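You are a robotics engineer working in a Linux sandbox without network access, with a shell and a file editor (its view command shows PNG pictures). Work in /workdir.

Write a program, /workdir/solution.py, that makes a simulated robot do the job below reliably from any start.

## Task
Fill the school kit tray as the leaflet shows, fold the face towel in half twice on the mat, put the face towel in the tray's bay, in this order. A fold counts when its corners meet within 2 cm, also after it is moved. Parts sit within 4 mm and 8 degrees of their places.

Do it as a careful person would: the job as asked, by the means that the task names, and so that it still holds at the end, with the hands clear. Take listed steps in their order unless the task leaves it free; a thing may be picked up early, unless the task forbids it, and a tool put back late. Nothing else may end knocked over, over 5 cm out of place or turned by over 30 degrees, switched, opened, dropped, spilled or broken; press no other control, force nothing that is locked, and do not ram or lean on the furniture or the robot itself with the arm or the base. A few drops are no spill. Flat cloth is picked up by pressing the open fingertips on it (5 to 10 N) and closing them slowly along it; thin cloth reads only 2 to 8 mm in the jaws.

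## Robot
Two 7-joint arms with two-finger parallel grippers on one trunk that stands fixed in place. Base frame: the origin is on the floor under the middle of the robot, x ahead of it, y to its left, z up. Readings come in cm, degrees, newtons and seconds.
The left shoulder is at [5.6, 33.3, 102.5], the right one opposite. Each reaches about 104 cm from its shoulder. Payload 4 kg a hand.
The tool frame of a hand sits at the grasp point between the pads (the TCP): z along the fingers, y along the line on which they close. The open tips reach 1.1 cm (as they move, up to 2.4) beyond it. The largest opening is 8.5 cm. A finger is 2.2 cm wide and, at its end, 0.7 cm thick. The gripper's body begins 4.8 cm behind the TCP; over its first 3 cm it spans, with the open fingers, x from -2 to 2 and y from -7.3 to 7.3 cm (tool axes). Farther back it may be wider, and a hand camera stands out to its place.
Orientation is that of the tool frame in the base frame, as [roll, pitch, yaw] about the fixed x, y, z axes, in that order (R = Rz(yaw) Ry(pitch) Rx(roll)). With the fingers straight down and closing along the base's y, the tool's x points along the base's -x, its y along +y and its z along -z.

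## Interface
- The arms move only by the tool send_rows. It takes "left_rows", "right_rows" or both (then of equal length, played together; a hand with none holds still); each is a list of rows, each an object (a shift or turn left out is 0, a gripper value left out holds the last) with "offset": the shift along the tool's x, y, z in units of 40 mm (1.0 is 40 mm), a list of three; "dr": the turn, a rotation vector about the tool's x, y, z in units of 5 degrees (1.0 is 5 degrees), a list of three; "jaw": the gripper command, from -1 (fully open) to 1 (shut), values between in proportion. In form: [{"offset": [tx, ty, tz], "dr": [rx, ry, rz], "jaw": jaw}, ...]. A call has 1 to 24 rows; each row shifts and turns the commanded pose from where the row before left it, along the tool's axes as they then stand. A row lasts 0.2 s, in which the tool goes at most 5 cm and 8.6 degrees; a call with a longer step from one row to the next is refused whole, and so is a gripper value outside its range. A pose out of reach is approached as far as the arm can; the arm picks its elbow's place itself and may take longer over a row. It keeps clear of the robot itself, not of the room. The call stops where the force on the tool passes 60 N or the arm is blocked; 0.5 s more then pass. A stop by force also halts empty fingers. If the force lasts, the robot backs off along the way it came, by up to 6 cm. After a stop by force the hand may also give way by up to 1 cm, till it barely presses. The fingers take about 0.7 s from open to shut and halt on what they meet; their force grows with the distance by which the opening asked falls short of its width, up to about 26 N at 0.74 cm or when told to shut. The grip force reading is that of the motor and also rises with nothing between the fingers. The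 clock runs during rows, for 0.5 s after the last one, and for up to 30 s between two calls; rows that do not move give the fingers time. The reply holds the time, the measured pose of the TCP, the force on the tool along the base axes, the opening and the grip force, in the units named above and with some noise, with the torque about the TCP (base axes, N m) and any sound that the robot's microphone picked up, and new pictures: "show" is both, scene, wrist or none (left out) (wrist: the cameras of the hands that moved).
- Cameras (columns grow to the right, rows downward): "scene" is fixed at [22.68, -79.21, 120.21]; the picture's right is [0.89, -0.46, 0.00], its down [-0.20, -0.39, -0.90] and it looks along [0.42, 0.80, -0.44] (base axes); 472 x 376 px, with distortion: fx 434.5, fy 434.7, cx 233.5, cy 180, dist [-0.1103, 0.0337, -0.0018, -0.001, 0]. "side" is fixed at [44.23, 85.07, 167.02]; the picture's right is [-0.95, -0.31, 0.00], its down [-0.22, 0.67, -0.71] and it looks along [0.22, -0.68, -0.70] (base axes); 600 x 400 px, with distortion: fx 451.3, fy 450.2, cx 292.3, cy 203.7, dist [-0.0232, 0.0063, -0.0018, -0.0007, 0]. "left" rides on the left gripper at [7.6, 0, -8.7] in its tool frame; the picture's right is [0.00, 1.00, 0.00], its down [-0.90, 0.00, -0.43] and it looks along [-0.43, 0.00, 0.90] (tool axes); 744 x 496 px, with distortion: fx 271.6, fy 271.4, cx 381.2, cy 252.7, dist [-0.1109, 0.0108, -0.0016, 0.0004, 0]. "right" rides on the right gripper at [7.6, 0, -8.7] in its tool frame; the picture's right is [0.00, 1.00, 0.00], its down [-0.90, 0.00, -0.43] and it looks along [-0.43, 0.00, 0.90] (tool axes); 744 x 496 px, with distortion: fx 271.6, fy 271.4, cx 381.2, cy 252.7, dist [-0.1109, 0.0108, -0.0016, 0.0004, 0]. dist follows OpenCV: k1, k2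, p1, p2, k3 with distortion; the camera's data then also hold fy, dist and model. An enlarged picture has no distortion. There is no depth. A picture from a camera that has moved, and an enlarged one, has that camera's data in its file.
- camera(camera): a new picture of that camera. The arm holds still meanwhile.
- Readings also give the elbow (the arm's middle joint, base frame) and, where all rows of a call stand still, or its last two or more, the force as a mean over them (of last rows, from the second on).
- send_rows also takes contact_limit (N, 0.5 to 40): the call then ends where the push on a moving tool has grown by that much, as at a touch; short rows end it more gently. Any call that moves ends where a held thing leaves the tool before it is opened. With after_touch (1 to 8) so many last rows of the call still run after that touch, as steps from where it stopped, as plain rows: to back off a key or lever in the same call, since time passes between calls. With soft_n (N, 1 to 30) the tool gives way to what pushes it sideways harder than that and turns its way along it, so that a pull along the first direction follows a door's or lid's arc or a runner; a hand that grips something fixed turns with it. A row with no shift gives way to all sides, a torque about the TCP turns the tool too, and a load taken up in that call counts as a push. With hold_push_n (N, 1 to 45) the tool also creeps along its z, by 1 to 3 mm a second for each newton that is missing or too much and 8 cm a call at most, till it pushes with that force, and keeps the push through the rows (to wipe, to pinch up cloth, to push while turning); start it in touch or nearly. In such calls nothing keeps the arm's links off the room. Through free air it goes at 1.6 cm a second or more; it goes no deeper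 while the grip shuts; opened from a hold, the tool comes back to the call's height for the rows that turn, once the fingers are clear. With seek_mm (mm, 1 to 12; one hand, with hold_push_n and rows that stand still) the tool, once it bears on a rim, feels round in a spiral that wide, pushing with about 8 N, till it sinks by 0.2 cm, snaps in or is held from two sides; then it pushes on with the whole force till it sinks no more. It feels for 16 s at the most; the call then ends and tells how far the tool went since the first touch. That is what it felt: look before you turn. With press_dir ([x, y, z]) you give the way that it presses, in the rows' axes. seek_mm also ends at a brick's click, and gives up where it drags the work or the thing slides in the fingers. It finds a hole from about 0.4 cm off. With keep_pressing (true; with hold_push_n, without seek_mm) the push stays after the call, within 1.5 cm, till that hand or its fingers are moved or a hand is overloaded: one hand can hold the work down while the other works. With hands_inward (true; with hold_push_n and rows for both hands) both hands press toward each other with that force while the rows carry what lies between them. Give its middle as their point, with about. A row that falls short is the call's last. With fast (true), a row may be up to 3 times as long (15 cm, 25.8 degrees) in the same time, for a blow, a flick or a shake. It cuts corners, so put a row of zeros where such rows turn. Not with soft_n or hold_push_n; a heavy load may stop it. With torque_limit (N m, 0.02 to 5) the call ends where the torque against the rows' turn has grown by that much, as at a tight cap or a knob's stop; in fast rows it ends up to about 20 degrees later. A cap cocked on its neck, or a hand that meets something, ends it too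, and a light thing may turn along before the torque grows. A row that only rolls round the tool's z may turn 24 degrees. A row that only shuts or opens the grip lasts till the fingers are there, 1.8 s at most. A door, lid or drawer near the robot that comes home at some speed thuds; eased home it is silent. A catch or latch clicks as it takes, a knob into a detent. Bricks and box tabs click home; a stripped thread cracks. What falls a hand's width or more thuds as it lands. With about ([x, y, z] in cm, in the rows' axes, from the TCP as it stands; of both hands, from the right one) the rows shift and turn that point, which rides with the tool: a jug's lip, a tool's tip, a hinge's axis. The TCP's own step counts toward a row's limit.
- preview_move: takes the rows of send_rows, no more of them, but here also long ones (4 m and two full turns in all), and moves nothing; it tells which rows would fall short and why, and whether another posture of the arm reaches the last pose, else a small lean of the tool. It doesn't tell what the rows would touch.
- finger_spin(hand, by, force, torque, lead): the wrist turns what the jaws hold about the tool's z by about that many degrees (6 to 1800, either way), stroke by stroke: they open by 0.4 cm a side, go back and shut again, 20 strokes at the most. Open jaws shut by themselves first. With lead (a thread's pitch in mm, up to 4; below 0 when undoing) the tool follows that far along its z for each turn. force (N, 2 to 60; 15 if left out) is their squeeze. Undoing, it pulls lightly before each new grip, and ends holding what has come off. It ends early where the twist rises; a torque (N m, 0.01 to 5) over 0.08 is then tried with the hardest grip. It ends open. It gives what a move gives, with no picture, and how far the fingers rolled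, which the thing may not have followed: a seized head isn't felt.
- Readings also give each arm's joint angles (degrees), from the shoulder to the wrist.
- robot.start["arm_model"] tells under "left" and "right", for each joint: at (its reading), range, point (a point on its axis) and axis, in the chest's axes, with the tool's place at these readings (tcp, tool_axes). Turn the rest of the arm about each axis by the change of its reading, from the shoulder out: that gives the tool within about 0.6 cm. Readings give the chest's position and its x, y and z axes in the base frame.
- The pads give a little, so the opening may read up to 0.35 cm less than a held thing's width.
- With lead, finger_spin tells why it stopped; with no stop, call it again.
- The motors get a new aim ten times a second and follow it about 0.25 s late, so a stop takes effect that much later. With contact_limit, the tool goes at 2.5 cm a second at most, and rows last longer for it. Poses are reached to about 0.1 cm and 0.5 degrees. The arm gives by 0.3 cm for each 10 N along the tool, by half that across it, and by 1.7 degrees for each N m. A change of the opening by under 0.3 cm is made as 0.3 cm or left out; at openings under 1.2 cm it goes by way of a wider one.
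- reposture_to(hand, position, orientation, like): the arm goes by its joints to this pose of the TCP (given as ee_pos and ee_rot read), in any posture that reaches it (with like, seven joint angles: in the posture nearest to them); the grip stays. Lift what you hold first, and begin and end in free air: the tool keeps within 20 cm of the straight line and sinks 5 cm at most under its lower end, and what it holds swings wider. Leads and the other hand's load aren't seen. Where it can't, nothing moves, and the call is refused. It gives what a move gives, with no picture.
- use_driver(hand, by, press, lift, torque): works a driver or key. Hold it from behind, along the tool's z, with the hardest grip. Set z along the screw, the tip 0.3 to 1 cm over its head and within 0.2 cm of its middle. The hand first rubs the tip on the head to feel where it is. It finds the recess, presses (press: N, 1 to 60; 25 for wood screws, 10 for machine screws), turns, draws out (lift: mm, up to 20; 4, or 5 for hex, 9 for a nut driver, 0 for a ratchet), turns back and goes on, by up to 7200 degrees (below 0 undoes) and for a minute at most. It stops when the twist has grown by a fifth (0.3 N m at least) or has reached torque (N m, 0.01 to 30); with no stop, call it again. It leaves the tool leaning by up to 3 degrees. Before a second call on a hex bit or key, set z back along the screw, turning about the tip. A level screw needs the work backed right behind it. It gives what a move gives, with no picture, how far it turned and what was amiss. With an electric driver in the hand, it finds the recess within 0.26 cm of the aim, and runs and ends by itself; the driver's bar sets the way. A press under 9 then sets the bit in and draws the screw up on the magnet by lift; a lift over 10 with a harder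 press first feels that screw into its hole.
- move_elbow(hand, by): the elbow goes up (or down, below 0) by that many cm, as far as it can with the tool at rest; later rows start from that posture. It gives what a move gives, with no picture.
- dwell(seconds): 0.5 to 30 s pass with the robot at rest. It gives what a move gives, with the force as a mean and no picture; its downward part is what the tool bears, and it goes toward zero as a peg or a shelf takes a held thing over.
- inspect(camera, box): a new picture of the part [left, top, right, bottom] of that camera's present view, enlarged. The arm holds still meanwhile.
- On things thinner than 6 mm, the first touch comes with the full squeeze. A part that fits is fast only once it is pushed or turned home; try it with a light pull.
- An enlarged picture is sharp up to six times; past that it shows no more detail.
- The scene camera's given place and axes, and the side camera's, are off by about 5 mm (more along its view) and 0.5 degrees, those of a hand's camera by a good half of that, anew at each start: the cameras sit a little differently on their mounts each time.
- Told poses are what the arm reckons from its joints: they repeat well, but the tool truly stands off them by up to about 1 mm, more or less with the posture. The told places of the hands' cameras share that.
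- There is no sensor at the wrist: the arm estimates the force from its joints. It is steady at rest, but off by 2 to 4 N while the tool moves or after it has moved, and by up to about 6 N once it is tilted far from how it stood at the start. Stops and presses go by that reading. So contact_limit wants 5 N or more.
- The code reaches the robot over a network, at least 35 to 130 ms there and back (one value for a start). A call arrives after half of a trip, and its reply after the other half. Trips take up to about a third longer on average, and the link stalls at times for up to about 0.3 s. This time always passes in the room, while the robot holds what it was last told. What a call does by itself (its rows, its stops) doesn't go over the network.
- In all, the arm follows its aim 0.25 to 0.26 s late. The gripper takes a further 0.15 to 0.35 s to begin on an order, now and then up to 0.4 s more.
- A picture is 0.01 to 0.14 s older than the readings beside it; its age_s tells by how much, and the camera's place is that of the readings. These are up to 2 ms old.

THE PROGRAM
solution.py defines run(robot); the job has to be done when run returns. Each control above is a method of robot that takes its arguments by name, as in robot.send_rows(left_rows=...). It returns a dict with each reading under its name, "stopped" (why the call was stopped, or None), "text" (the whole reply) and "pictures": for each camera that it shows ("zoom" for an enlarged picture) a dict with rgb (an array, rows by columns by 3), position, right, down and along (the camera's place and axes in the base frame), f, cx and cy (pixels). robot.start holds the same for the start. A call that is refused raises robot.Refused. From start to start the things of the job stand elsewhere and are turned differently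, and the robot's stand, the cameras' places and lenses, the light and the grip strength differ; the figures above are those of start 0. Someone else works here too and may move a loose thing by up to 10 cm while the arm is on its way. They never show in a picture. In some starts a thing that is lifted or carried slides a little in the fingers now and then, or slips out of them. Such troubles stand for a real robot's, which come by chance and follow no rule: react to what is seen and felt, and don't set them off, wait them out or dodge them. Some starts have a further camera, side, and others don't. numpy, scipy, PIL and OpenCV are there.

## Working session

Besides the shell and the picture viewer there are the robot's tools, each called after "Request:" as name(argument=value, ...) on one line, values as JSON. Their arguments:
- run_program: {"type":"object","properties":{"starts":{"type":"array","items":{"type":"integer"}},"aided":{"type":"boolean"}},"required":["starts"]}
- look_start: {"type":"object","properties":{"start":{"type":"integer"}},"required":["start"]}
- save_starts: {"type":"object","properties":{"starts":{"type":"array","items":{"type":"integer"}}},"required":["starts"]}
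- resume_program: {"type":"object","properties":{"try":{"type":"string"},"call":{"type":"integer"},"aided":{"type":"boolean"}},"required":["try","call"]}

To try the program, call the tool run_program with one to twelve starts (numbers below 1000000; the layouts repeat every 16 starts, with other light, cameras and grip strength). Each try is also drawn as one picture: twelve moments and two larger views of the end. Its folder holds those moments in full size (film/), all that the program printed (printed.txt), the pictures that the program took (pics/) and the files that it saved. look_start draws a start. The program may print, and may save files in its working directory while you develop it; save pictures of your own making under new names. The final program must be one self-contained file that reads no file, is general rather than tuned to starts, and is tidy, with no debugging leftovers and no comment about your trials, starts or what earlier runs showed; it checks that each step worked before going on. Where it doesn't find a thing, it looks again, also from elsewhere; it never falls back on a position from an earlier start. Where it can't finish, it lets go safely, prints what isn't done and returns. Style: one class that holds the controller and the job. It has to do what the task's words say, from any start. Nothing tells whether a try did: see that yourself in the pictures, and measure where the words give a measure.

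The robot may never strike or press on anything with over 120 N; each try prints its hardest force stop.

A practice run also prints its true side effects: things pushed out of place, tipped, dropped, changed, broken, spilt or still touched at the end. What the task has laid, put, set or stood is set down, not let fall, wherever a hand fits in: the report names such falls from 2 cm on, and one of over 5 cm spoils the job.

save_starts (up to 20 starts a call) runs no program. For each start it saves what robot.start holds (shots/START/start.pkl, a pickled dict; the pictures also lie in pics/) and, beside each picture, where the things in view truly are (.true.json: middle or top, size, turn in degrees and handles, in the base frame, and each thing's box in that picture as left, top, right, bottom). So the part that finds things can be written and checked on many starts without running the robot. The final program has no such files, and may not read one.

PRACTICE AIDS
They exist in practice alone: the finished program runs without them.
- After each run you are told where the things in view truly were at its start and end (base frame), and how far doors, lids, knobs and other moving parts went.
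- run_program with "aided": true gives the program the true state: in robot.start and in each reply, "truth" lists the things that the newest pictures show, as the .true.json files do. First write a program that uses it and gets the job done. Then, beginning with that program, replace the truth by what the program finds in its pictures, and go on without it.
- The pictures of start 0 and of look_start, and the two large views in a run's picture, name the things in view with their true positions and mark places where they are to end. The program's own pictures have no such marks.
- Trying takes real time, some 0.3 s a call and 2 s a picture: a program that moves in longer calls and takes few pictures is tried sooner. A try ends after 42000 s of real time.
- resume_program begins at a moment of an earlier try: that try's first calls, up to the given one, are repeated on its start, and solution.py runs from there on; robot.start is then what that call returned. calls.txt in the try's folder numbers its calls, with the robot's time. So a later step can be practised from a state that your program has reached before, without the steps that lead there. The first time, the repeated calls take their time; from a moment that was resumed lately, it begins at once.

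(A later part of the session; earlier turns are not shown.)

```bash
cd /workdir; cat src/a_see.py
```

```text
class Shape:
    """Upright prisms: edges to look for in pictures, and solids that hide what lies behind them."""

    def __init__(self, prisms, holes=()):
        self.solids, edges = [], []
        for outline, low, high in prisms:
            foot, top = outline + low * UP, outline + high * UP
            sides = unit(np.cross(np.roll(outline, -1, 0) - outline, UP))
            self.solids.append((np.vstack([sides, UP, -UP]), np.r_[(sides * outline).sum(1), high, -low]))
            for i, side in enumerate(sides):
                edges += [(top[i - 1], top[i], sides[i - 1], UP, False), (foot[i - 1], foot[i], sides[i - 1], -UP, False),
                          (foot[i], top[i], sides[i - 1], side, len(sides) > 8)]
        edges += [(rim[i - 1], rim[i], UP, UP, False) for rim in holes for i in range(len(rim))]
        start, end, one, other, smooth = map(np.array, zip(*edges))
        counts = np.clip(norm(end - start) / .15, 1, 28).astype(int)
        self.along, self.one, self.other, self.smooth = (np.repeat(a, counts, 0) for a in (unit(end - start), one, other, smooth))
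        self.points = np.vstack([a + np.outer((np.arange(n) + 1) / (n + 1), b - a) for a, b, n in zip(start, end, counts)])

    def hides(self, pose, eye, points, margin):
        """Which of the points this shape, grown by a margin, hides from an eye."""
        eye, rays = pose.local(eye), (points - eye) @ pose.R
        hidden = np.zeros(len(points), bool)
        for normals, levels in self.solids:
            closing = rays @ normals.T
            reach = (levels + margin - normals @ eye) / np.where(closing == 0, 1e-12, closing)
            hidden |= np.where(closing < 0, reach, 0).max(1) < np.where(closing < 0, 1, reach).min(1)
        return hidden

    def edges(self, pose, view, others):
        """The edge points that a view shows, as indices; others are (shape, pose, margin) that may hide them."""
        eye = pose.local(view.pose.p) - self.points
        one, other = (eye * self.one).sum(1) > 0, (eye * self.other).sum(1) > 0
        shown = np.flatnonzero(np.where(self.smooth, one != other, one | other) & view.shows(pose.apply(self.points)))
        for shape, where, margin in [(self, pose, -.02)] + view.hands + others:
            shown = shown[~shape.hides(where, view.pose.p, pose.apply(self.points[shown]), margin)]
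        return shown


def oblong(a, b, x=0., y=0.):
    return np.array([[-1, -1, 0], [1, -1, 0], [1, 1, 0], [-1, 1, 0]]) * [a / 2, b / 2, 0] + [x, y, 0]


def circle(diameter, x=0., y=0.):
    return np.array([rz(angle)[:, 0] for angle in range(0, 360, 9)]) * diameter / 2 + [x, y, 0]


def section(part, size, x=0., y=0.):
    return circle(size[0], x, y) if part.round else oblong(*size[:2], x, y)


@functools.lru_cache(None)
def part_shape(part):
    outline = oblong(part.size[0], part.size[1] - SPIRAL, 0, -SPIRAL / 2) if part is NOTEBOOK else section(part, part.size)
    return Shape([(outline, 0, part.size[2])])


@functools.lru_cache(None)
def hand_shape(width, bulkiest=np.inf):
    return Shape([(oblong(*2 * half[:2], *middle[:2]), middle[2] - half[2], middle[2] + half[2])
                  for middle, half in zip(*hand_boxes(width))
                  if (middle[2] > -10 and middle[0] < 1 or middle[2] < -12) and half[1] < bulkiest])


BLOCK = Shape([(oblong(10, 20, 10), 0, TRAY_HEIGHT)],
              [section(part, part.hole, *part.socket) + TRAY_HEIGHT * UP for part in LEAFLET_ORDER])
BLOCK_TOP = place(10, 0, TRAY_HEIGHT)
WALLS = Shape([(outline, 0, TRAY_HEIGHT) for outline in (oblong(.4, 20, -14.8), oblong(20, .4, -5, 9.8), oblong(20, .4, -5, -9.8))])
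STAND = Shape([(oblong(4.4, 10.6), -.3, .5), (oblong(2.4, 10.6), .5, 3)])
PAD = np.array([(1.21, -2.63, 0), (1.21, .34, 0), (1.1, .77, 0), (.78, 1.08, 0), (.35, 1.2, 0)])
OPEN_FINGERS = Shape([(np.vstack([PAD, PAD[::-1] * [-1, 1, 1]]), *ends) for ends in ((4.33, 4.86), (-4.86, -4.33))])
FINGERS_FRAME = Pose(np.zeros(3), turn(X, 90))


def stances(part, slopes=(0,)):
    """The ways in which a part rests on a level: standing, or lying with one end raised by a slope."""
    lying = [turn(Y, 90 - slope) @ rz(spin) for slope in slopes for spin in (0, 90)[:1 + (part in (ERASER, CRAYONS))]]
    return [Pose(-(part_points(part, .4) @ R[2]).min() * UP, R) for R in [np.eye(3)] * (0 in slopes) + lying]


def middle(part, pose):
    return pose.apply(part.size[2] / 2 * UP)


def reversed_ends(part, pose):
    """A lying part's pose with its ends changed over."""
    return pose @ Pose(part.size[2] * UP, turn(Y if part is NOTEBOOK else X, 180))


def coloured_points(part, R):
    """Points that show a part's colour. White shows only on the face that is uppermost under the rotation R."""
    half = np.array([*part.size[:2], part.cap]) / 2
    grid = np.array(list(itertools.product((-1, 0, 1), (-1, -.35, .35, 1), np.linspace(-1, 1, 5))))
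    if part.round:
        grid[:, :2] /= np.maximum(norm(grid[:, :2]), 1)[:, None]
    points = grid * (.82 * half - .05)
    if part.colour == 'white':
        axis = np.abs(R[2]).argmax()
        points[:, axis] = half[axis] * np.sign(R[2, axis])
    return points + (part.size[2] - half[2]) * UP


def camera_pose(picture):
    axes = np.array([picture['right'], picture['down'], picture['along']]).T
    return Pose(np.array(picture['position'], float), Rotation.from_matrix(axes).as_matrix())


class View:
    """A picture, with the pose of its camera (x to the right, y down, z along the view) and of the hands."""

    def __init__(self, picture, pose, hands, gains=1.):
        self.rgb, self.pose, self.hands, self.gains = picture['rgb'], pose, hands, gains
        self.size = np.array(self.rgb.shape[1::-1])
        self.focal = np.array([picture['f'], picture.get('fy', picture['f'])])
        self.centre = np.array([picture['cx'], picture['cy']])
        self.dist = np.array(picture.get('dist', np.zeros(5)), float)

    def project(self, points):
        local = self.pose.local(points)
        x, y = (local[..., i] / np.maximum(local[..., 2], .01) for i in range(2))
        k1, k2, p1, p2, _ = self.dist
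        r2 = x * x + y * y
        gain = 1 + k1 * r2 + k2 * r2 * r2 + 2 * (p1 * y + p2 * x)
        return np.stack([x * gain + p2 * r2, y * gain + p1 * r2], -1) * self.focal + self.centre

    def rays(self, pixels):
        plain = cv2.undistortPoints(((pixels - self.centre) / self.focal)[:, None], np.eye(3), self.dist)[:, 0]
        return np.c_[plain, np.ones(len(plain))] @ self.pose.R.T

    def on_level(self, pixels, z):
        rays = self.rays(pixels)
        return self.pose.p + rays * ((z - self.pose.p[2]) / np.minimum(rays[:, 2], -.01))[:, None]

    def shows(self, points):
        pixels = self.project(points)
        return ((pixels > 4) & (pixels < self.size - 5)).all(-1)

    @staticmethod
    def read(image, pixels):
        return cv2.remap(image, pixels.astype(np.float32), None, cv2.INTER_LINEAR, borderValue=UNSEEN)

    def colours(self):
        """A mask for each colour."""
        image = cv2.GaussianBlur((self.rgb * self.gains).astype(np.float32), (0, 0), .8) + 1
        light = image @ np.ones(3, np.float32)
        share = (image[..., 0] + 1j * image[..., 2]) / light
        gaps = {name: np.min([np.abs(share - known) for known in some], 0) for name, some in COLOURS.items()}
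        least = np.min(list(gaps.values()), 0)
        return {name: (gap == least) & (light > {'white': 400, 'beige': 200}.get(name, 75)) for name, gap in gaps.items()}

    def match(self, colour, covered=()):
        """One where the picture has a colour, zero on the bare ground, and between where other things are."""
        ground = np.any([self.colours[name] for name in GROUND], 0)
        match = np.where(self.colours[colour], 1, np.where(ground, 0, UNSEEN)).astype(np.float32)
        for points in covered:
            cv2.fillConvexPoly(match, cv2.convexHull(np.clip(self.project(points), -2000, 3000).astype(np.int32)), UNSEEN)
        return match

    def covers(self, match, bodies):
        """How well each body, given by its points, fills a patch of its colour and leaves none round it."""
        pixels, around = self.project(bodies), circle(2)[::3, :2]
        margin = (.5 + .05 * norm(np.ptp(bodies[0], axis=0))) * self.focal[0] / norm(bodies[:, :1] - self.pose.p)[..., None]
        ring = np.take_along_axis(pixels, (pixels @ around.T).argmax(1)[..., None], 1) + margin * around
        return self.read(match, pixels).mean(1) - .5 * (self.read(match, ring) > .7).mean(1)

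    def slopes(self):
        """The gradients of the colours along the columns and the rows, in units of the picture's grain."""
        image = cv2.GaussianBlur(np.log(self.rgb.astype(np.float32) + 25), (0, 0), 1.)
        slopes = [cv2.Sobel(image, -1, *order) for order in ((1, 0), (0, 1))]
        return [slope / (np.median(norm(slopes[0])) + .01) for slope in slopes]

    def ridges(self, pixels, normals, reach):
        """Along each normal: how sure each pixel is to be the crest of an edge across it, and that crest's exact place."""
        steps = np.arange(-reach - 1, reach + 2)
        line = pixels[:, None] + steps[:, None] * normals[:, None]
        (gx, gy), (nx, ny) = (self.read(slope, line) for slope in self.slopes), normals.T[..., None, None]
        across, askew = norm(gx * nx + gy * ny), norm(gy * nx - gx * ny)[:, 1:-1]
        before, here, after = across[:, :-2], across[:, 1:-1], across[:, 2:]
        strength = np.maximum(here - 2 * askew - 1, 0) * (here > before) * (here >= after)
        return strength / (strength + 3), steps[1:-1] + (after - before) / np.maximum(4 * here - 2 * before - 2 * after, 1e-6)


def best_shift(crests, slopes, centre, scope):
    """Searches for the step that puts most edge points on crests; slopes tell their pixels per step."""
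    random, reach = np.random.default_rng(0), crests.shape[1] // 2
    steps = np.vstack([np.zeros(6), random.normal(size=(3000, 6)) * scope])
    for blur in np.geomspace(max(reach / 14, 1), 1, 6):
        soft = ndimage.grey_dilation(crests, structure=-(np.arange(-int(2 * blur), int(2 * blur) + 1)[None] / blur) ** 2 / 5)
        offsets = np.clip(np.rint(steps @ slopes.T).astype(int) + reach, 0, 2 * reach)
        scores = soft[np.arange(len(soft)), offsets].mean(1) - .004 * ((steps + centre) ** 2).sum(1)
        best = steps[np.argsort(-scores)[:80]]
        jitter = np.linalg.inv(slopes.T @ slopes / len(slopes) / (blur / 2) ** 2 + 6 * np.eye(6) / scope ** 2)
        steps = np.vstack([best, best.repeat(14, 0) + random.multivariate_normal(np.zeros(6), jitter, 80 * 14)])
    return best[0]


def fit(shape, pose, frame, spread, views, others):
    """Moves a shape till its edges lie on those in the views.

    It shifts along and turns about the axes of `frame`, by about `spread`. Returns the pose, and the share
    of the edge points that the pictures bear out.
    """
    def moved(step):
        change = step * spread
        return frame @ Pose(change[:3], Rotation.from_rotvec(change[3:], degrees=True).as_matrix()) @ frame.inverse() @ pose

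    step = np.zeros(6)
    for scope in (1., .3, 0, 0):
        now, nudged, lines, slopes = moved(step), [moved(step + .01 * axis) for axis in np.eye(6)], [], []
        for view in views:
            shown = shape.edges(now, view, others)
            points = shape.points[shown]
            pixels = view.project(now.apply(points))
            normals = unit(view.project(now.apply(points + .01 * shape.along[shown])) - pixels) @ [[0, 1], [-1, 0]]
            slopes.append(np.stack([((view.project(near.apply(points)) - pixels) * normals).sum(1) / .01 for near in nudged], 1))
            lines += [(view, pixels, normals)] if len(shown) else []
        slopes = np.vstack(slopes)
        if len(slopes) < 20:
            return pose, 0.
        reach = int(np.clip(2.5 * scope * np.percentile(norm(slopes), 90), 6, 200))
        crests, offsets = map(np.vstack, zip(*(view.ridges(pixels, normals, reach) for view, pixels, normals in lines)))
        change = best_shift(crests, slopes, step, scope) if scope else np.zeros(6)
        for window in (2.5, 2, 1.5, 1.5):
            weights = crests / (1 + ((offsets - (slopes @ change)[:, None]) / window) ** 2) ** 2
            nearest = np.arange(len(weights)), weights.argmax(1)
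            weighted = slopes.T * weights[nearest] / 16
            change = np.linalg.solve(weighted @ slopes + np.eye(6), weighted @ offsets[nearest] - step)
        step += change
    return moved(step), (weights[nearest] > .2).mean()


def spot(points, stance, views, matches, allowed):
    """The likeliest places of a coloured thing, as (match, pose): its stance, turned about the vertical and shifted."""
    random, points = np.random.default_rng(0), stance.apply(points)

    def placed(states, points):
        across = (points[..., 0] + 1j * points[..., 1]) * np.exp(1j * states[:, 2:]) + states[:, :1] + 1j * states[:, 1:2]
        return np.stack(np.broadcast_arrays(across.real, across.imag, points[..., 2]), -1)

    def scores(states):
        return np.mean([view.covers(match, placed(states, points)) for view, match in zip(views, matches)], 0)

    seeds = [np.zeros((0, 3))]
    for view, match in zip(views, matches):
        blobs = ndimage.label(match == 1)[0]
        if blobs.any():
            odds = np.bincount(blobs.ravel())[blobs[blobs > 0]] ** -.5
            pixels = random.choice(np.argwhere(blobs)[:, ::-1], 6000, p=odds / odds.sum())
            anchors, states = random.choice(points, 6000), np.c_[np.zeros((6000, 2)), random.uniform(-np.pi, np.pi, 6000)]
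            states[:, :2] = (view.on_level(pixels, anchors[:, 2]) - placed(states, anchors[:, None])[:, 0])[:, :2]
            seeds.append(states[allowed(np.c_[states[:, :2], np.full(6000, TABLE)])][:2000])
    states, found = np.vstack(seeds), []
    if not len(states):
        return found
    states = states[np.argsort(-scores(states))[:100]]
    for jitter in (1, .7, .5, .3, .2, .1):
        tries = states[:, None] + np.vstack([np.zeros(3), random.normal(size=(15, 3))]) * [jitter, jitter, 2 * jitter / norm(points[:, :2]).max()]
        marks = scores(tries.reshape(-1, 3)).reshape(-1, 16)
        states, marks = tries[np.arange(len(tries)), marks.argmax(1)], marks.max(1)
    middles = placed(states, points).mean(1)
    while len(found) < 4 and marks.max() > .4:
        x, y, yaw = states[marks.argmax()]
        found.append((marks.max(), place(x, y, 0, np.degrees(yaw)) @ stance))
        marks[(norm(middles - middles[marks.argmax()]) < 1.5) & (np.abs(np.cos(states[:, 2] - yaw)) > .9)] = 0
    return found
```

```bash
cd /workdir; cat src/b_move.py
```

```text
class KitPacker:
    """The controller of both arms, and the job."""

    def __init__(self, robot):
        self.robot = robot
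        self.state = dict(robot.start)
        self.aim = {hand: self.pose(hand) for hand in HANDS}
        self.mount = {hand: self.pose(hand).inverse() @ camera_pose(robot.start['pictures'][hand]) for hand in HANDS}
        self.gains = dict.fromkeys(HANDS, 1.)
        self.bench = self.tray = self.stand = self.folded = None
        self.places, self.seated, self.held, self.astray, self.on_cloth = {}, [], {}, {}, []

    # ------------------------------------------------------------------ moving

    def call(self, control, **arguments):
        reply = getattr(self.robot, control)(**arguments)
        self.state.update(reply)
        for hand in HANDS:
            if hand + '_rows' in arguments or arguments.get('hand') == hand:
                self.aim[hand] = self.pose(hand)
        if 'left the tool' in (reply.get('stopped') or ''):
            raise Slipped('something slipped out of the fingers')
        return reply

    def pose(self, hand):
        return Pose(np.array(self.state[hand + '_ee_pos'], float),
                    Rotation.from_euler('xyz', self.state[hand + '_ee_rot'], degrees=True).as_matrix())

    def width(self, hand):
        return self.state[hand + '_grip_width']

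    @staticmethod
    def line(hand, start, end, step=4.6, turning=7.5):
        """Poses from start to end, a row apart; the tool rolls the way that keeps its last joint in range."""
        axis = np.cross(start.R[:, 2], end.R[:, 2])
        swing = np.degrees(np.arctan2(norm(axis), start.R[:, 2] @ end.R[:, 2]))
        wanted = roll(hand, end) - roll(hand, start)
        twist = wanted + wrap(heading(end.R[:, 0] @ turn(unit(axis), swing) @ start.R) - wanted)
        count = int(max(norm(end.p - start.p) / step, np.hypot(swing, twist) / turning)) + 1
        return [Pose(start.p + t * (end.p - start.p), turn(unit(axis), swing * t) @ start.R @ rz(twist * t))
                for t in np.arange(1, count + 1) / count]

    def rows(self, hand, path):
        rows, last = [], self.aim[hand]
        for pose in path:
            change = last.inverse() @ pose
            vector = Rotation.from_matrix(change.R).as_rotvec(degrees=True)
            count = int(max(norm(change.p) / 4.95, norm(vector) / 8.5)) + 1
            for i in range(count):
                offset = Rotation.from_rotvec(-vector * i / count, degrees=True).apply(change.p / count)
                rows.append({'offset': (offset / 4).tolist(), 'dr': (vector / count / 5).tolist()})
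            last = pose
        return rows

    def follow(self, paths, width=None, **options):
        """Plays paths of one or both hands together; tells whether they ran to their end."""
        rows = {hand: self.rows(hand, path) for hand, path in paths.items()}
        count = max(map(len, rows.values()))
        for some in rows.values():
            some += [{} for _ in range(count - len(some))]
            if width is not None:
                some[0]['jaw'] = jaw(width)
        for i in range(0, count, 24):
            reply = self.call('send_rows', **{hand + '_rows': some[i:i + 24] for hand, some in rows.items()}, **options)
            if reply['stopped'] or 'out of reach' in reply['text']:
                return False
        for hand, path in paths.items():  # friction stops the arm a little short of its aim
            self.aim[hand] = self.pose(hand).shifted(.6 * np.clip(path[-1].p - self.pose(hand).p, -.15, .15))
        return True

    def move(self, goals, step=4.6, **options):
        return self.follow({hand: self.line(hand, self.pose(hand), goal, step) for hand, goal in goals.items()}, **options)

    def sweep(self, hand, poses, step, **options):
        """Moves a hand straight from pose to pose."""
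        path = [self.pose(hand)]
        for pose in poses:
            path += self.line(hand, path[-1], pose, step, 5.)
        if not self.follow({hand: path[1:]}, **options):
            raise Failed('the %s arm is held up' % hand)

    def rise(self, hand, by, step=1.2):
        self.move({hand: self.pose(hand).shifted(by * UP)}, step)

    def grip(self, hand, width):
        self.call('send_rows', **{hand + '_rows': [{'jaw': jaw(width)}]})

    def bulk(self, hand, spacing):
        """Points of a hand and what it holds, in the tool frame."""
        points = hand_points(self.width(hand), 2 * spacing)
        if hand not in self.held:
            return points
        part, grip = self.held[hand]
        return np.vstack([points, grip.tool.local(part_points(part, spacing))])

    def raised(self, hand, pose, level):
        return pose.shifted(max(0., level - pose.apply(self.bulk(hand, 50.))[:, 2].min()) * UP)

    def within_reach(self, hand, pose):
        """Leans a pose about its lowest point till the arm reaches it with a bent wrist; near the shoulder it rises."""
        bulk = self.bulk(hand, 50.)
        for _ in range(60):
            offset = wrist_offset(hand, pose)
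            too_far = norm(offset) > 72.6
            if norm(offset) < 27:
                pose = pose.shifted(.5 * UP)
                continue
            if not too_far and wrist_angles(hand, pose)[0] >= LEAST_BEND:
                break
            pivot = min(pose.apply(bulk), key=lambda point: point[2])
            lean = turn(unit(np.cross(offset, offset + SHOULDER[hand] - pivot)) if too_far else flat(np.cross(UP, offset)), 1.)
            pose = Pose(pivot + lean @ (pose.p - pivot), lean @ pose.R)
        return pose

    def lifts(self, hand, path):
        """How far each pose of a path has to rise: an empty hand passes over everything, a load as low as is safe."""
        if hand not in self.held:
            bulk = self.bulk(hand, 50.)
            return np.array([max(0., CLEAR - pose.apply(bulk)[:, 2].min()) for pose in path])
        tops = np.vstack([points for points, _ in self.obstacles(self.tray, self.places, None)[1:]])
        tree, bulk, lifts = spatial.cKDTree(tops[:, :2]), self.bulk(hand, 1.5), []
        for pose in path:
            points = pose.apply(bulk)
            margin = min(4., 1.3 + .2 * min(norm((pose.p - end.p)[:2]) for end in (path[0], path[-1])))
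            pairs = spatial.cKDTree(points[:, :2]).sparse_distance_matrix(tree, margin, output_type='ndarray')
            lifts.append(np.r_[0, TABLE + 3.5 - points[:, 2], tops[pairs['j'], 2] + 2 - points[pairs['i'], 2]].max())
        return ndimage.maximum_filter1d(lifts, 5)

    def route(self, hand, goal):
        """A path straight up, across above what is on the bench, and straight down to the goal."""
        start = self.pose(hand)
        level = [start] + self.line(hand, start, goal, 1.5 if hand in self.held else 2.3, 3.75)
        for i in range(1, len(level) - 1):
            inward = wrist_angles(hand, level[i])[0]
            lean = np.clip(20 - inward, 0, 3 * min(i, len(level) - 1 - i))
            level[i] = Pose(level[i].p, turn(flat(np.cross(UP, wrist_offset(hand, level[i]))), lean) @ level[i].R)
        across = [pose.shifted(lift * UP) for pose, lift in zip(level, self.lifts(hand, level))]
        path = self.line(hand, start, across[0], 3.) + across[::2] + across[-1:] * 2 + self.line(hand, across[-1], goal, 3.)
        return [self.within_reach(hand, pose) for pose in path[:-1]] + [goal]

    def travel(self, hand, goal, width=None):
        """Takes a hand to a pose over the top of everything, in another posture of the arm if need be."""
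        swivel, shoulder, _, _, _, wrist, _ = self.state[hand + '_joint angles']
        if hand not in self.held and (wrist < -LEAST_BEND or shoulder < -8 and abs(swivel) > 80):
            self.unwind(hand)
        if not self.follow({hand: self.route(hand, goal)}, width=width):
            self.unwind(hand)
            if not self.follow({hand: self.route(hand, goal)}, width=width):
                raise Failed('the %s arm cannot get there' % hand)

    def unwind(self, hand):
        """Draws a hand back, high over the bench, and gives the arm its plain posture: elbow up, wrist unwound."""
        self.move({hand: self.within_reach(hand, self.raised(hand, self.pose(hand), CLEAR + 6))})
        here, azimuth = self.pose(hand), 5 * SIDE[hand]
        spot = at(SHOULDER[hand] + 40 * rz(azimuth)[:, 0], CLEAR + 16)
        self.move({hand: Pose(spot, tool(azimuth + roll(hand, here) * -.8))})
        self.elbow_up(hand, 2)
        for lean in (0, 45):
            with contextlib.suppress(self.robot.Refused):
                orientation = Rotation.from_matrix(tool(azimuth, lean)).as_euler('xyz', degrees=True)
                return self.call('reposture_to', hand=hand, position=spot.tolist(), orientation=orientation.tolist(),
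                                 like=[-5., 10., 0., 100., 0., 65. - lean, 0.])
            here = self.pose(hand)
            wrist = here.p - WRIST * here.R[:, 2]
            swing = np.cross(here.R[:, 2], unit(wrist - self.state[hand + '_elbow']))
            R = turn(unit(swing), np.degrees(np.arcsin(norm(swing)))) @ here.R
            self.move({hand: Pose(spot, R)})

    def elbow_up(self, hand, least=5):
        gain = joints(hand, self.pose(hand))[1, 2] - self.state[hand + '_elbow'][2]
        if gain > least:
            with contextlib.suppress(self.robot.Refused):
                self.call('move_elbow', hand=hand, by=float(gain - .5))

    def park(self, hand):
        rest = Pose(np.array([43, 52 * SIDE[hand], 100.]), tool(0, 10))
        if norm(self.pose(hand).p - rest.p) > 2:
            self.travel(hand, rest)
            self.elbow_up(hand)
```

```bash
cd /workdir; cat src/c_see.py
```

```text
    # ------------------------------------------------------------------ seeing

    def view(self, hand, pose, picture=None):
        """What a hand's camera shows from a pose of that hand."""
        poses = {hand: pose, OTHER[hand]: self.pose(OTHER[hand])}
        hands = [(hand_shape(round(self.width(each), 1)), poses[each], .03) for each in HANDS]
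        return View(picture or self.robot.start['pictures'][hand], pose @ self.mount[hand], hands, self.gains[hand])

    def look(self, hand, points=None):
        """A picture from a hand's camera at rest: all of its view, or enlarged round some points."""
        self.call('dwell', seconds=.5)
        pose = self.pose(hand)
        if points is None:
            return self.view(hand, pose, self.call('camera', camera=hand)['pictures'][hand])
        wide = self.view(hand, pose)
        pixels = np.clip(wide.project(points), 0, wide.size)
        least = max(.17, 4.5 / norm(points - wide.pose.p).min())
        half = wide.size / 2 * np.clip(((np.ptp(pixels, axis=0) + 24) / wide.size).max(), least, .9)
        centre = np.clip((pixels.min(0) + pixels.max(0)) / 2, half, wide.size - half)
        box = np.r_[centre - half, centre + half].astype(int).tolist()
        return self.view(hand, pose, self.call('inspect', camera=hand, box=box)['pictures']['zoom'])

    def balance_white(self, hand, view):
        """Finds a camera's colour cast from the table top beside the mat and the tray."""
        bare = self.bench.apply([(u, v, 0) for u in range(-18, 15) for v in range(-12, 90) if u < -16 or v > 54 or v < -10])
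        samples = view.read(view.rgb, view.project(bare[view.shows(bare)])[None])[0] + 1.
        shares = samples / samples.sum(1, keepdims=True)
        table = shares[(norm(shares - TABLE_COLOUR) < .08) & (samples.sum(1) > 280) & (samples.max(1) < 253)]
        if len(table) > 50:
            self.gains[hand] = TABLE_COLOUR / np.median(table, 0)

    def calibrate(self, hand):
        """Finds how a camera sits on its hand, from the open fingers against the towel, and how it shows colours."""
        for u in (-2, 4, -8):
            over = self.bench.apply([u, MAT[1], 24])
            self.travel(hand, self.within_reach(hand, Pose(over, tool(heading(over - SHOULDER[hand]), 33))), width=8.5)
            view = self.look(hand, (self.pose(hand) @ FINGERS_FRAME).apply(OPEN_FINGERS.points))
            view.hands, fingers = [], self.pose(hand) @ FINGERS_FRAME
            seen, support = fit(OPEN_FINGERS, fingers, view.pose, (.25, .25, .5, .1, .1, .3), [view], [])
            if support > .55:
                self.mount[hand] = FINGERS_FRAME @ seen.inverse() @ view.pose
                return self.balance_white(hand, self.look(hand))
        raise Failed('the %s camera does not see its fingers' % hand)

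    def in_sight(self, without):
        """The things that may hide a part, or the tray, as (shape, pose, margin)."""
        things = [(part_shape(part), pose, .03 if part in self.seated else .15)
                  for part, pose in self.places.items() if part is not without]
        things += [(part_shape(part), self.pose(hand) @ grip.tool.inverse(), .3)
                   for hand, (part, grip) in self.held.items() if part is not without]
        things += [(STAND, self.stand, .15)] if self.stand else []
        return things + ([(BLOCK, self.tray, .05), (WALLS, self.tray, .1)] if without else [])

    def fit_tray(self, guess, view, spread=(.4, .4, .15, .2, .2, 1.5)):
        return fit(BLOCK, guess, guess @ BLOCK_TOP, spread, [view], self.in_sight(None))

    def set_tray(self, pose):
        top = pose @ BLOCK_TOP
        self.tray = place(*top.p[:2], TABLE + TRAY_HEIGHT, heading(top.R[:, 0])) @ BLOCK_TOP.inverse()
        self.places.update({part: self.seat(part) for part in self.seated})

    def locate_tray(self, views):
        """Searches pictures for the tray; tells whether it is in one."""
        points = box_points((-14.8, -9.8, .2), (14.8, 9.8, 3.3), 5.)
        guesses = spot(points, place(z=TABLE), views, [view.match('teal') for view in views], lambda p: p[:, 0] > 20)
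        fits = [self.fit_tray(guess @ place(yaw=yaw), view, (.8, .8, .3, .2, .2, 3))
                for _, guess in guesses[:2] for yaw in (0, 180) for view in views if view.shows(guess.p)]
        pose, support = max(fits, key=lambda found: found[1], default=(None, 0))
        if support > .5:
            self.set_tray(pose)
        return support > .5

    def measure_tray(self, hand):
        """Brings the tray's pose up to date from where a hand stands."""
        for _ in range(2):
            pose, support = self.fit_tray(self.tray, self.look(hand, self.tray.apply(BLOCK.points)))
            if support > .55:
                return self.set_tray(pose)
            self.locate_tray([self.look(hand)])
        raise Failed('the tray is not to be seen')

    def check_tray(self):
        """Takes a hand over the tray to bring its pose up to date; returns that hand."""
        over = self.tray @ Pose(np.array([-6, 0, 22.]), tool(0, 32))
        hand = self.free_hand(over)
        self.travel(hand, self.within_reach(hand, over), width=8.5)
        self.measure_tray(hand)
        return hand

    def ground(self, point):
        """The height on which a thing would lie at a point."""
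        u, v, _ = self.tray.local(point)
        if abs(u) < 15 and abs(v) < 10:
            return TABLE + (TRAY_HEIGHT if u > 5 else FLOOR)
        return TABLE + TOWEL_THICKNESS * (np.abs(self.bench.local(point) - MAT)[:2].max() < TOWEL / 2)

    def on_table(self, points):
        u, v, _ = self.bench.local(points).T
        return (u > -27) & (v > -15) & (v < 103) & (u < np.where((v > 1) & (v < 61), 19, 43))

    def fit_part(self, part, guess, views, spread):
        """Fits a part that stands or lies; the notebook stands in its stand."""
        others = self.in_sight(part) + [(STAND, guess, .3)] * int(part is NOTEBOOK and guess.R[2, 2] > .9)
        pose, support = fit(part_shape(part), guess, Pose(middle(part, guess), np.eye(3)), spread, views, others)
        if part.round and pose.R[2, 2] < .9:
            pose = pose @ place(yaw=heading(-pose.R[2]))
        return pose, support

    def locate(self, part, views, stances, spread=(.5, .5, .15, .5, .5, 10)):
        """Searches pictures for a part in some stances; returns (how sure, pose)."""
        covered = [self.bench.apply(LEAFLET), self.bench.apply(box_points((-15, -80, -TABLE), CABINET[1], 200.))]
        covered += [pose.apply(part_points(other, 50.) * 1.05) for other, pose in self.places.items() if other is not part]
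        matches = [view.match(part.colour, covered if part.colour == 'white' else []) for view in views]

        def tried(guess):
            if guess.R[2, 2] > .9 and guess.R[:, 0] @ self.bench.R[:, 0] < 0:  # what stands faces the robot
                guess = guess @ place(yaw=180)
            pose, support = self.fit_part(part, guess, views, spread)
            body = pose.apply(coloured_points(part, pose.R))[None]
            cover = [view.covers(match, body)[0] for view, match in zip(views, matches)]
            return support * min(1, max(cover) / .7) * np.clip(min(cover) / .25, 0, 1), pose

        found = [(0., None)]
        for stance in stances:
            points = coloured_points(part, stance.R)
            for _, guess in spot(points, stance.shifted((TABLE + .3) * UP), views, matches, self.on_table):
                centre = guess.apply(points.mean(0))
                if part is not NOTEBOOK or stance.R[2, 2] < .9:
                    guess = guess.shifted((self.ground(centre) - TABLE - .3) * UP)
                found.append(tried(guess))
                if part.round and part.cap < part.size[2] and stance.R[2, 2] < .9:
                    found.append(tried(reversed_ends(part, guess).shifted((part.size[2] - part.cap) * guess.R[:, 2])))
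        best = max(found, key=lambda option: option[0])
        return max(best, tried(best[1]), key=lambda option: option[0]) if best[0] else best

    def free_hand(self, pose):
        """The empty hand that is nearest to a pose; the other one makes room for it."""
        hand = min((hand for hand in HANDS if hand not in self.held), key=lambda hand: norm(wrist_offset(hand, pose)))
        self.park(OTHER[hand])
        return hand

    def survey(self, near):
        """Yields pictures of the bench from above, the last three at a time: first near a point, then farther off."""
        spots = [self.bench @ Pose(np.array([u, v, 25.]), tool(0, 32))
                 for u, v in ((-16, -5), (-5, 8), (-16, 24), (-5, 40), (-16, 56), (-5, 76), (-16, 86), (4, 66))]
        views = []
        for pose in sorted(spots, key=lambda pose: norm((pose.p + 9 * self.bench.R[:, 0] - near)[:2])):
            hand = self.free_hand(pose)
            self.travel(hand, self.within_reach(hand, pose), width=8.5)
            views.append(self.look(hand))
            yield views[-3:]

    def examine(self, part, point):
        """Looks from three sides at a point where a part may be; tells whether it has found its pose."""
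        hand = self.free_hand(Pose(point, tool(0)))
        options, views = [], []
        for swing in (0, -35, 35, -70, 70):
            frame = place(*point[:2], CLEAR + 2, heading(point - SHOULDER[hand]) + swing)
            poses = [frame @ Pose(np.array(offset), tool(0, 25)) for offset in ((-3, -8, 0), (-15, 0, 0), (-3, 8, 0))]
            options.append((sum(min(30, strain(hand, pose)) for pose in poses) + abs(swing) / 5, poses))
        for pose in cheapest(options)[1]:
            self.travel(hand, self.within_reach(hand, pose), width=8.5)
            views.append(self.look(hand, point + circle(part.size[2] + 8)))
        seat, support = self.fit_seated(part, views)
        if support > .5 and seat:
            self.seated.append(part)
            self.set_tray(self.tray)
            return True
        found = [self.locate(part, views, stances(part), (.5, .5, .4, 3, 3, 10))]
        if found[0][0] < .65:
            found.append(self.locate(part, views, stances(part, (-22, 22)), (.7, .7, 1, 9, 9, 10)))
        sure, pose = max(found, key=lambda option: option[0])
        if sure > .4:
            self.places[part] = self.head_first(part, pose, views) if pose.R[2, 2] < .7 else pose
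        return sure > .4

    @staticmethod
    def head_first(part, pose, views):
        """Tells the ends of a lying part apart: toward its foot it shows more green."""
        lead = 0.
        for view in views:
            eye = pose.local(view.pose.p) - part.size[2] / 2 * UP
            face = flat(eye) * part.size[0] / 2 if part.round else np.sign(eye[0]) * part.size[0] / 2 * X
            across = np.linspace(-.4, .4, 15)[:, None] * part.size[1] * np.cross(UP, unit(face))
            green = view.read(view.rgb[..., 1], view.project(pose.apply([face + across + share * part.size[2] * UP for share in (.27, .73)])))
            lead += unit(eye) @ unit(face) * (green[0].mean() - green[1].mean())
        return pose if lead > 0 else reversed_ends(part, pose)

    def fit_seated(self, part, views):
        """Whether a part, looked for in its socket, stands on the socket's floor; and how well the views bear that out."""
        seat = self.seat(part)
        pose, support = fit(part_shape(part), seat, seat @ place(z=2.), (.12, .12, .4, 2, 2, 1), views, self.in_sight(part))
        offset = seat.local(pose.p)
        return norm(offset[:2]) < .5 and abs(offset[2]) < .4, support

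    def find_strays(self):
        """Finds the parts that have fallen or been moved."""
        for part, near in list(self.astray.items()):
            tried = [near] if self.places.pop(part, None) else []
            if not (tried and self.examine(part, near)):
                for views in self.survey(near):
                    sure, pose = max((self.locate(part, some, stances(part)) for some in (views[-1:], views[-2:])), key=lambda option: option[0])
                    if sure > .25 and all(norm(middle(part, pose) - point) > 4 for point in tried):
                        tried.append(middle(part, pose))
                        if self.examine(part, tried[-1]):
                            break
                else:
                    raise Failed('the %s is not to be found' % part.name)
            if part is NOTEBOOK and self.places[part].R[2, 2] > .9 and part not in self.seated:
                self.stand = self.places[part]
            del self.astray[part]

    def find_loose_parts(self):
        """Finds the parts that stand on the bench, the notebook in its stand; what is doubtful gets a closer look later."""
        area = self.bench.apply([0, 65, 0])
        self.astray = dict.fromkeys(sorted(LEAFLET_ORDER, key=lambda part: part is ERASER), area)
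        for views in itertools.islice(self.survey(area), 1, 5):
            for part in [part for part in self.astray if part not in self.places]:
                sure, pose = self.locate(part, views, [place()])
                if sure > .35:
                    self.places[part], self.astray[part] = pose, middle(part, pose)
                if sure > .52:
                    del self.astray[part]
            if len(self.places) == len(LEAFLET_ORDER):
                break
        self.stand = self.places.get(NOTEBOOK)

    def watch(self, hand):
        """Takes the idle hand to where its camera sees, from the side, what the other hand holds."""
        worker = self.pose(OTHER[hand])
        part, grip = self.held[OTHER[hand]]
        where = worker @ grip.tool.inverse()
        arm = joints(OTHER[hand], worker)
        arm[1] = self.state[OTHER[hand] + '_elbow']
        arm, options = polyline(arm, 5.), []
        furniture = np.vstack([points for points, _ in self.obstacles(self.tray, {}, None)[:2]])
        for azimuth, distance, aside, lean in itertools.product(range(-135, 136, 15), (32, 42, 54, 68), (-35, 0, 35), (35, 55)):
            along = rz(azimuth)[:, 0]
            pose = Pose(at(where.p - distance * along, CLEAR + 3), tool(azimuth + aside, lean))
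            cost = strain(hand, pose) + 8 * (1 - abs(along @ worker.R[:, 1])) + distance / 10
            if cost < np.inf and self.view(hand, pose).shows(where.apply([[0, 0, -5], [0, 0, 7]])).all():
                own = polyline(joints(hand, pose), 5.)
                cost += above(-norm(own[:, None] - arm).min(), -26, 3) + above(-norm(own[:, None] - furniture).min(), -16, 2)
                options.append((cost + above(-own[6:, 0].min(), -25, 3), pose))
        shape, best = part_shape(part), []
        for cost, pose in sorted(options, key=lambda option: option[0])[:25]:
            shown = shape.points[shape.edges(where, self.view(hand, pose), self.in_sight(part))]
            best.append((cost + 10 / (1 + (shown[:, 2] < .1).sum() / 3), pose))
        if best:
            self.travel(hand, cheapest(best)[1], width=8.5)

    def measure_held(self, hand, at_tray):
        """Measures how a part sits in the fingers; at the tray, returns the tray's pose as that hand sees it."""
        part, grip = self.held[hand]
        if self.width(hand) < grip.width - .5:
            raise Failed('the %s is no longer in the fingers' % part.name)
        points = (self.pose(hand) @ grip.tool.inverse()).apply(part_points(part, 50.))
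        points = np.vstack([points, self.tray.apply(BLOCK.points)]) if at_tray else np.vstack([points - 2 * UP, points])
        own, side = self.look(hand, points), self.look(OTHER[hand], points)
        tray = None
        if at_tray:
            tray, support = self.fit_tray(self.tray, own)
            if support < .45:
                raise Failed('the tray is not where it was')
            self.set_tray(tray)
            seen, support = fit(BLOCK, tray, side.pose, (.1, .1, .1, .25, .25, .25), [side], self.in_sight(None))
            side.pose = tray @ seen.inverse() @ side.pose if support > .35 else side.pose
        pose = self.pose(hand)
        for doubt in (1, 3):
            where, support = fit(part_shape(part), pose @ grip.tool.inverse(), pose.shifted(pose.R[:, 2]),
                                 (.35 * doubt, .07, .35 * doubt, .5, 4 * doubt, .5), [own, side], self.in_sight(part))
            if support > .4:
                self.held[hand] = part, grip._replace(tool=where.inverse() @ pose)
                return tray
        raise Failed('the %s does not sit in the fingers as it should' % part.name)
```

```bash
cd /workdir; cat src/d_plan.py
```

```text
    # ------------------------------------------------------------------ choosing grips

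    def seat(self, part, tray=None):
        return (tray or self.tray) @ place(*part.socket, FLOOR)

    def obstacles(self, tray, places, without):
        """What a hand has to keep clear of, as (points, wanted gap) for each thing; the cabinet comes first."""
        rim = box_points((-15, -10, TRAY_HEIGHT), (5, 10, TRAY_HEIGHT), 1.)
        rim = rim[np.abs(rim[:, :2] - BAY[:2]).max(1) > 9.5]
        block = box_points((5, -10, TRAY_HEIGHT), (15, 10, TRAY_HEIGHT), 1.)
        leaflet = box_points((0, 1, 0), (0, 61, 29), 2.5) @ turn(Y, 30).T + LEAFLET[0, 0] * X
        cabinet = box_points(*CABINET, 3.)
        things = [(self.bench.apply(cabinet), 3.), (self.bench.apply(leaflet), 1.5), (tray.apply(rim), .8), (tray.apply(block), .3)]
        if self.stand:
            things.append((self.stand.apply(box_points((-2.2, -5.3, 0), (2.2, 5.3, 3), 1.)), 1.2))
        return things + [(pose.apply(part_points(part)), 1.2) for part, pose in places.items() if part is not without]

    @staticmethod
    def grips(part, lying):
        """The ways to hold a part by its upper end; for one that lies, also with the fingertips short of its far side."""
        found = []
        depths = (1.9,) if part is ERASER else (3.,) if part is NOTEBOOK else (3.2, 2.2)
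        sides = (0,) if part.round else (90, 270) if part is NOTEBOOK else (0, 90, 180, 270)
        leans = (-45, -30, -15, 0, 10, 20, 27, 35, 42, 50, 60) + (-120, -100, -75, 75, 100, 120) * lying
        for azimuth, lean, depth in itertools.product(sides, leans, depths):
            width, breadth, R = part.size[azimuth % 180 == 0], part.size[azimuth % 180 > 0], tool(azimuth, lean)
            sine, cosine = abs(R[2, 0]), abs(R[2, 2])
            beyond = min(1.2 * sine, breadth / 2 - .15 - 1.1 * cosine) if lying and abs(lean) > 40 else 1.2 * sine
            ends = (part.size[2] - depth + 1.1 * sine) * UP + beyond * flat(R[:, 2])
            for aside in (-2.9, 2.9) if part is NOTEBOOK else (0,):
                if aside * R[1, 2] <= 1e-6:
                    pose = Pose(ends + aside * Y - tip(width) * R[:, 2], R)
                    cost = (lean / 40) ** 2 + 2 * (depths[0] - depth) + width / 3
                    skews = (0, -1, 1, -1.6, 1.6) if part is NOTEBOOK else (0,)
                    found += [Grip(pose, width, lean, skew, cost + 10 * abs(skew)) for skew in skews]
        return found

    @staticmethod
    def taking_pose(source, grip):
        """Where the hand goes to take a part; a skew grip leans toward one face to gain reach."""
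        pose = source @ grip.tool
        toward = grip.skew * np.sign(grip.tool.R[1, 2])
        return Pose(pose.p, source.R @ rz(7 * toward) @ turn(Y, -3 * grip.skew) @ grip.tool.R) if grip.skew else pose

    @staticmethod
    def opening(grip, taking):
        return min(8.5, grip.width + (1.6 if taking else .7))

    def grip_cost(self, hand, grip, where, things, taking):
        """How awkward and how tight it is for a hand to take or leave a part at a pose."""
        pose = self.taking_pose(where, grip) if taking else where @ grip.tool
        cost, width = strain(hand, pose), self.opening(grip, taking)
        if cost == np.inf:
            return cost
        middles, halves = hand_boxes(width)
        if (pose.apply(middles)[:, 2] - halves @ np.abs(pose.R[2]) < TABLE + np.where(middles[:, 2] > -3, .05, 1.5)).any():
            return np.inf
        for points, wanted in things:
            gap = hand_gap(pose, width, points)
            cost += 8 * above(-gap, -wanted, wanted) + 100 * (gap < .15)
        return cost

    @staticmethod
    def alike(part, pose):
        """The poses in which a part looks and fits the same."""
        turns = range(0, 360, 15) if part.round else (0, 180) if part is CRAYONS else (0,)
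        return [pose @ place(yaw=angle) for angle in turns]

    def best_ends(self, part, holds, pose, things, taking):
        """For each hold (hand, grip) that works, the best of a part's like poses: {number: (cost, pose)}."""
        ends = {i: cheapest((self.grip_cost(*hold, where, things, taking), where) for where in self.alike(part, pose))
                for i, hold in enumerate(holds) if taking or not hold[1].skew}
        return {i: end for i, end in ends.items() if end[0] < np.inf}

    def plan(self, part, tray, places):
        """The best way for a part to its socket, as (cost, legs), with as few changes of grip as will do."""
        things = self.obstacles(tray, places, part)
        lying = part in places and bool(places[part].R[2, 2] < .7)
        holds = list(itertools.product(HANDS, self.grips(part, lying)))
        if self.held:
            holds += [(hand, grip._replace(skew=0)) for hand, (_, grip) in self.held.items()]
            ways = {len(holds) - 1: (0, [Leg(*holds[-1], None, None)])}
        else:
            ways = {i: (cost + holds[i][1].cost, [Leg(*holds[i], where, None)])
                    for i, (cost, where) in self.best_ends(part, holds, places[part], things, True).items()}
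        leaves = self.best_ends(part, holds, self.seat(part, tray), things, False)
        best = np.inf, None
        for good_enough in (8, 30, np.inf):
            best = cheapest([best] + [(cost + leaves[i][0] + above(abs(holds[i][1].lean - 8), 12, 10), ending(legs, leaves[i][1]))
                                      for i, (cost, legs) in ways.items() if i in leaves])
            if best[0] <= good_enough:
                return best
            ways = self.handovers(ways, holds) if part is NOTEBOOK else self.stopovers(ways, holds, part, tray, things, lying)

    def stopovers(self, ways, holds, part, tray, things, lying):
        """Carries ways on by setting the part down in the bay, or on a free spot of the bench, and taking it anew."""
        everything = np.vstack([points for points, _ in things])
        free = [spot for spot in (self.bench @ place(u, v) for v in (57, 64, 72, 80) for u in (-13, -6))
                if norm(everything[:, :2] - spot.p[:2]).min() > 6.5]
        spots = [(0, tray @ place(-4, 1.5, FLOOR))] + [(3, spot) for spot in free[:1]]
        rests = [place(yaw=yaw) for yaw in range(0, 1 if part.round else 180 if part is CRAYONS else 360, 15)]
        rests += [place(yaw=yaw) @ stance.shifted(-part.size[2] / 2 * X) for stance in stances(part)[1:] * lying for yaw in range(0, 360, 45)]
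        longer = {}
        for (extra, spot), rest in itertools.product(spots, rests):
            near = [thing for thing in things if norm(thing[0] - spot.p).min() < 22]
            stops = self.alike(part, spot @ rest)
            arrival = np.inf, None
            for (cost, legs), stop in itertools.product(sorted(ways.values(), key=lambda way: way[0]), stops):
                if cost < arrival[0]:
                    arrival = cheapest([arrival, (cost + self.grip_cost(*legs[-1][:2], stop, near, False), ending(legs, stop))])
            for (i, (hand, grip)), stop in itertools.product(enumerate(holds), stops):
                cost, known = arrival[0] + extra + SECOND_GRIP + grip.cost, longer.get(i, (np.inf,))[0]
                if cost < known:
                    cost += self.grip_cost(hand, grip, stop, near, True)
                    if cost < known:
                        longer[i] = cost, arrival[1] + [Leg(hand, grip, stop, None)]
        return longer

    def handovers(self, ways, holds):
        """Carries ways on by passing the notebook from hand to hand in the air."""
        meetings = [self.bench @ place(-8, v, 6, yaw) for v in (22, 32) for yaw in range(0, 360, 15)]
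        strains = np.array([[strain(hand, meeting @ grip.tool) for meeting in meetings] for hand, grip in holds])
        across = np.array([meeting.R[1] for meeting in meetings])
        longer = {}
        for i, (cost, legs) in sorted(ways.items(), key=lambda item: item[1][0]):
            giver, first = holds[i]
            points = first.tool.apply(hand_points(first.width, 2.5))
            for j, (taker, second) in enumerate(holds):
                apart = across @ (second.tool.R[:, 2] - first.tool.R[:, 2]) * SIDE[giver]
                effort = cost + SECOND_GRIP + second.cost + strains[i] + strains[j] + above(-apart, -.8, .25)
                known = longer.get(j, (np.inf,))[0]
                if giver == taker or second.skew or effort.min() >= known:
                    continue
                gap = min(hand_gap(second.tool.shifted(-back * second.tool.R[:, 2]), 3.5, points) for back in (0, 3, 6))
                total, meeting = effort.min() + above(-gap, -2.5, 1), meetings[effort.argmin()]
                if gap > 1 and total < known:
                    longer[j] = total, ending(legs, meeting) + [Leg(taker, second, meeting, None)]
        return longer
```

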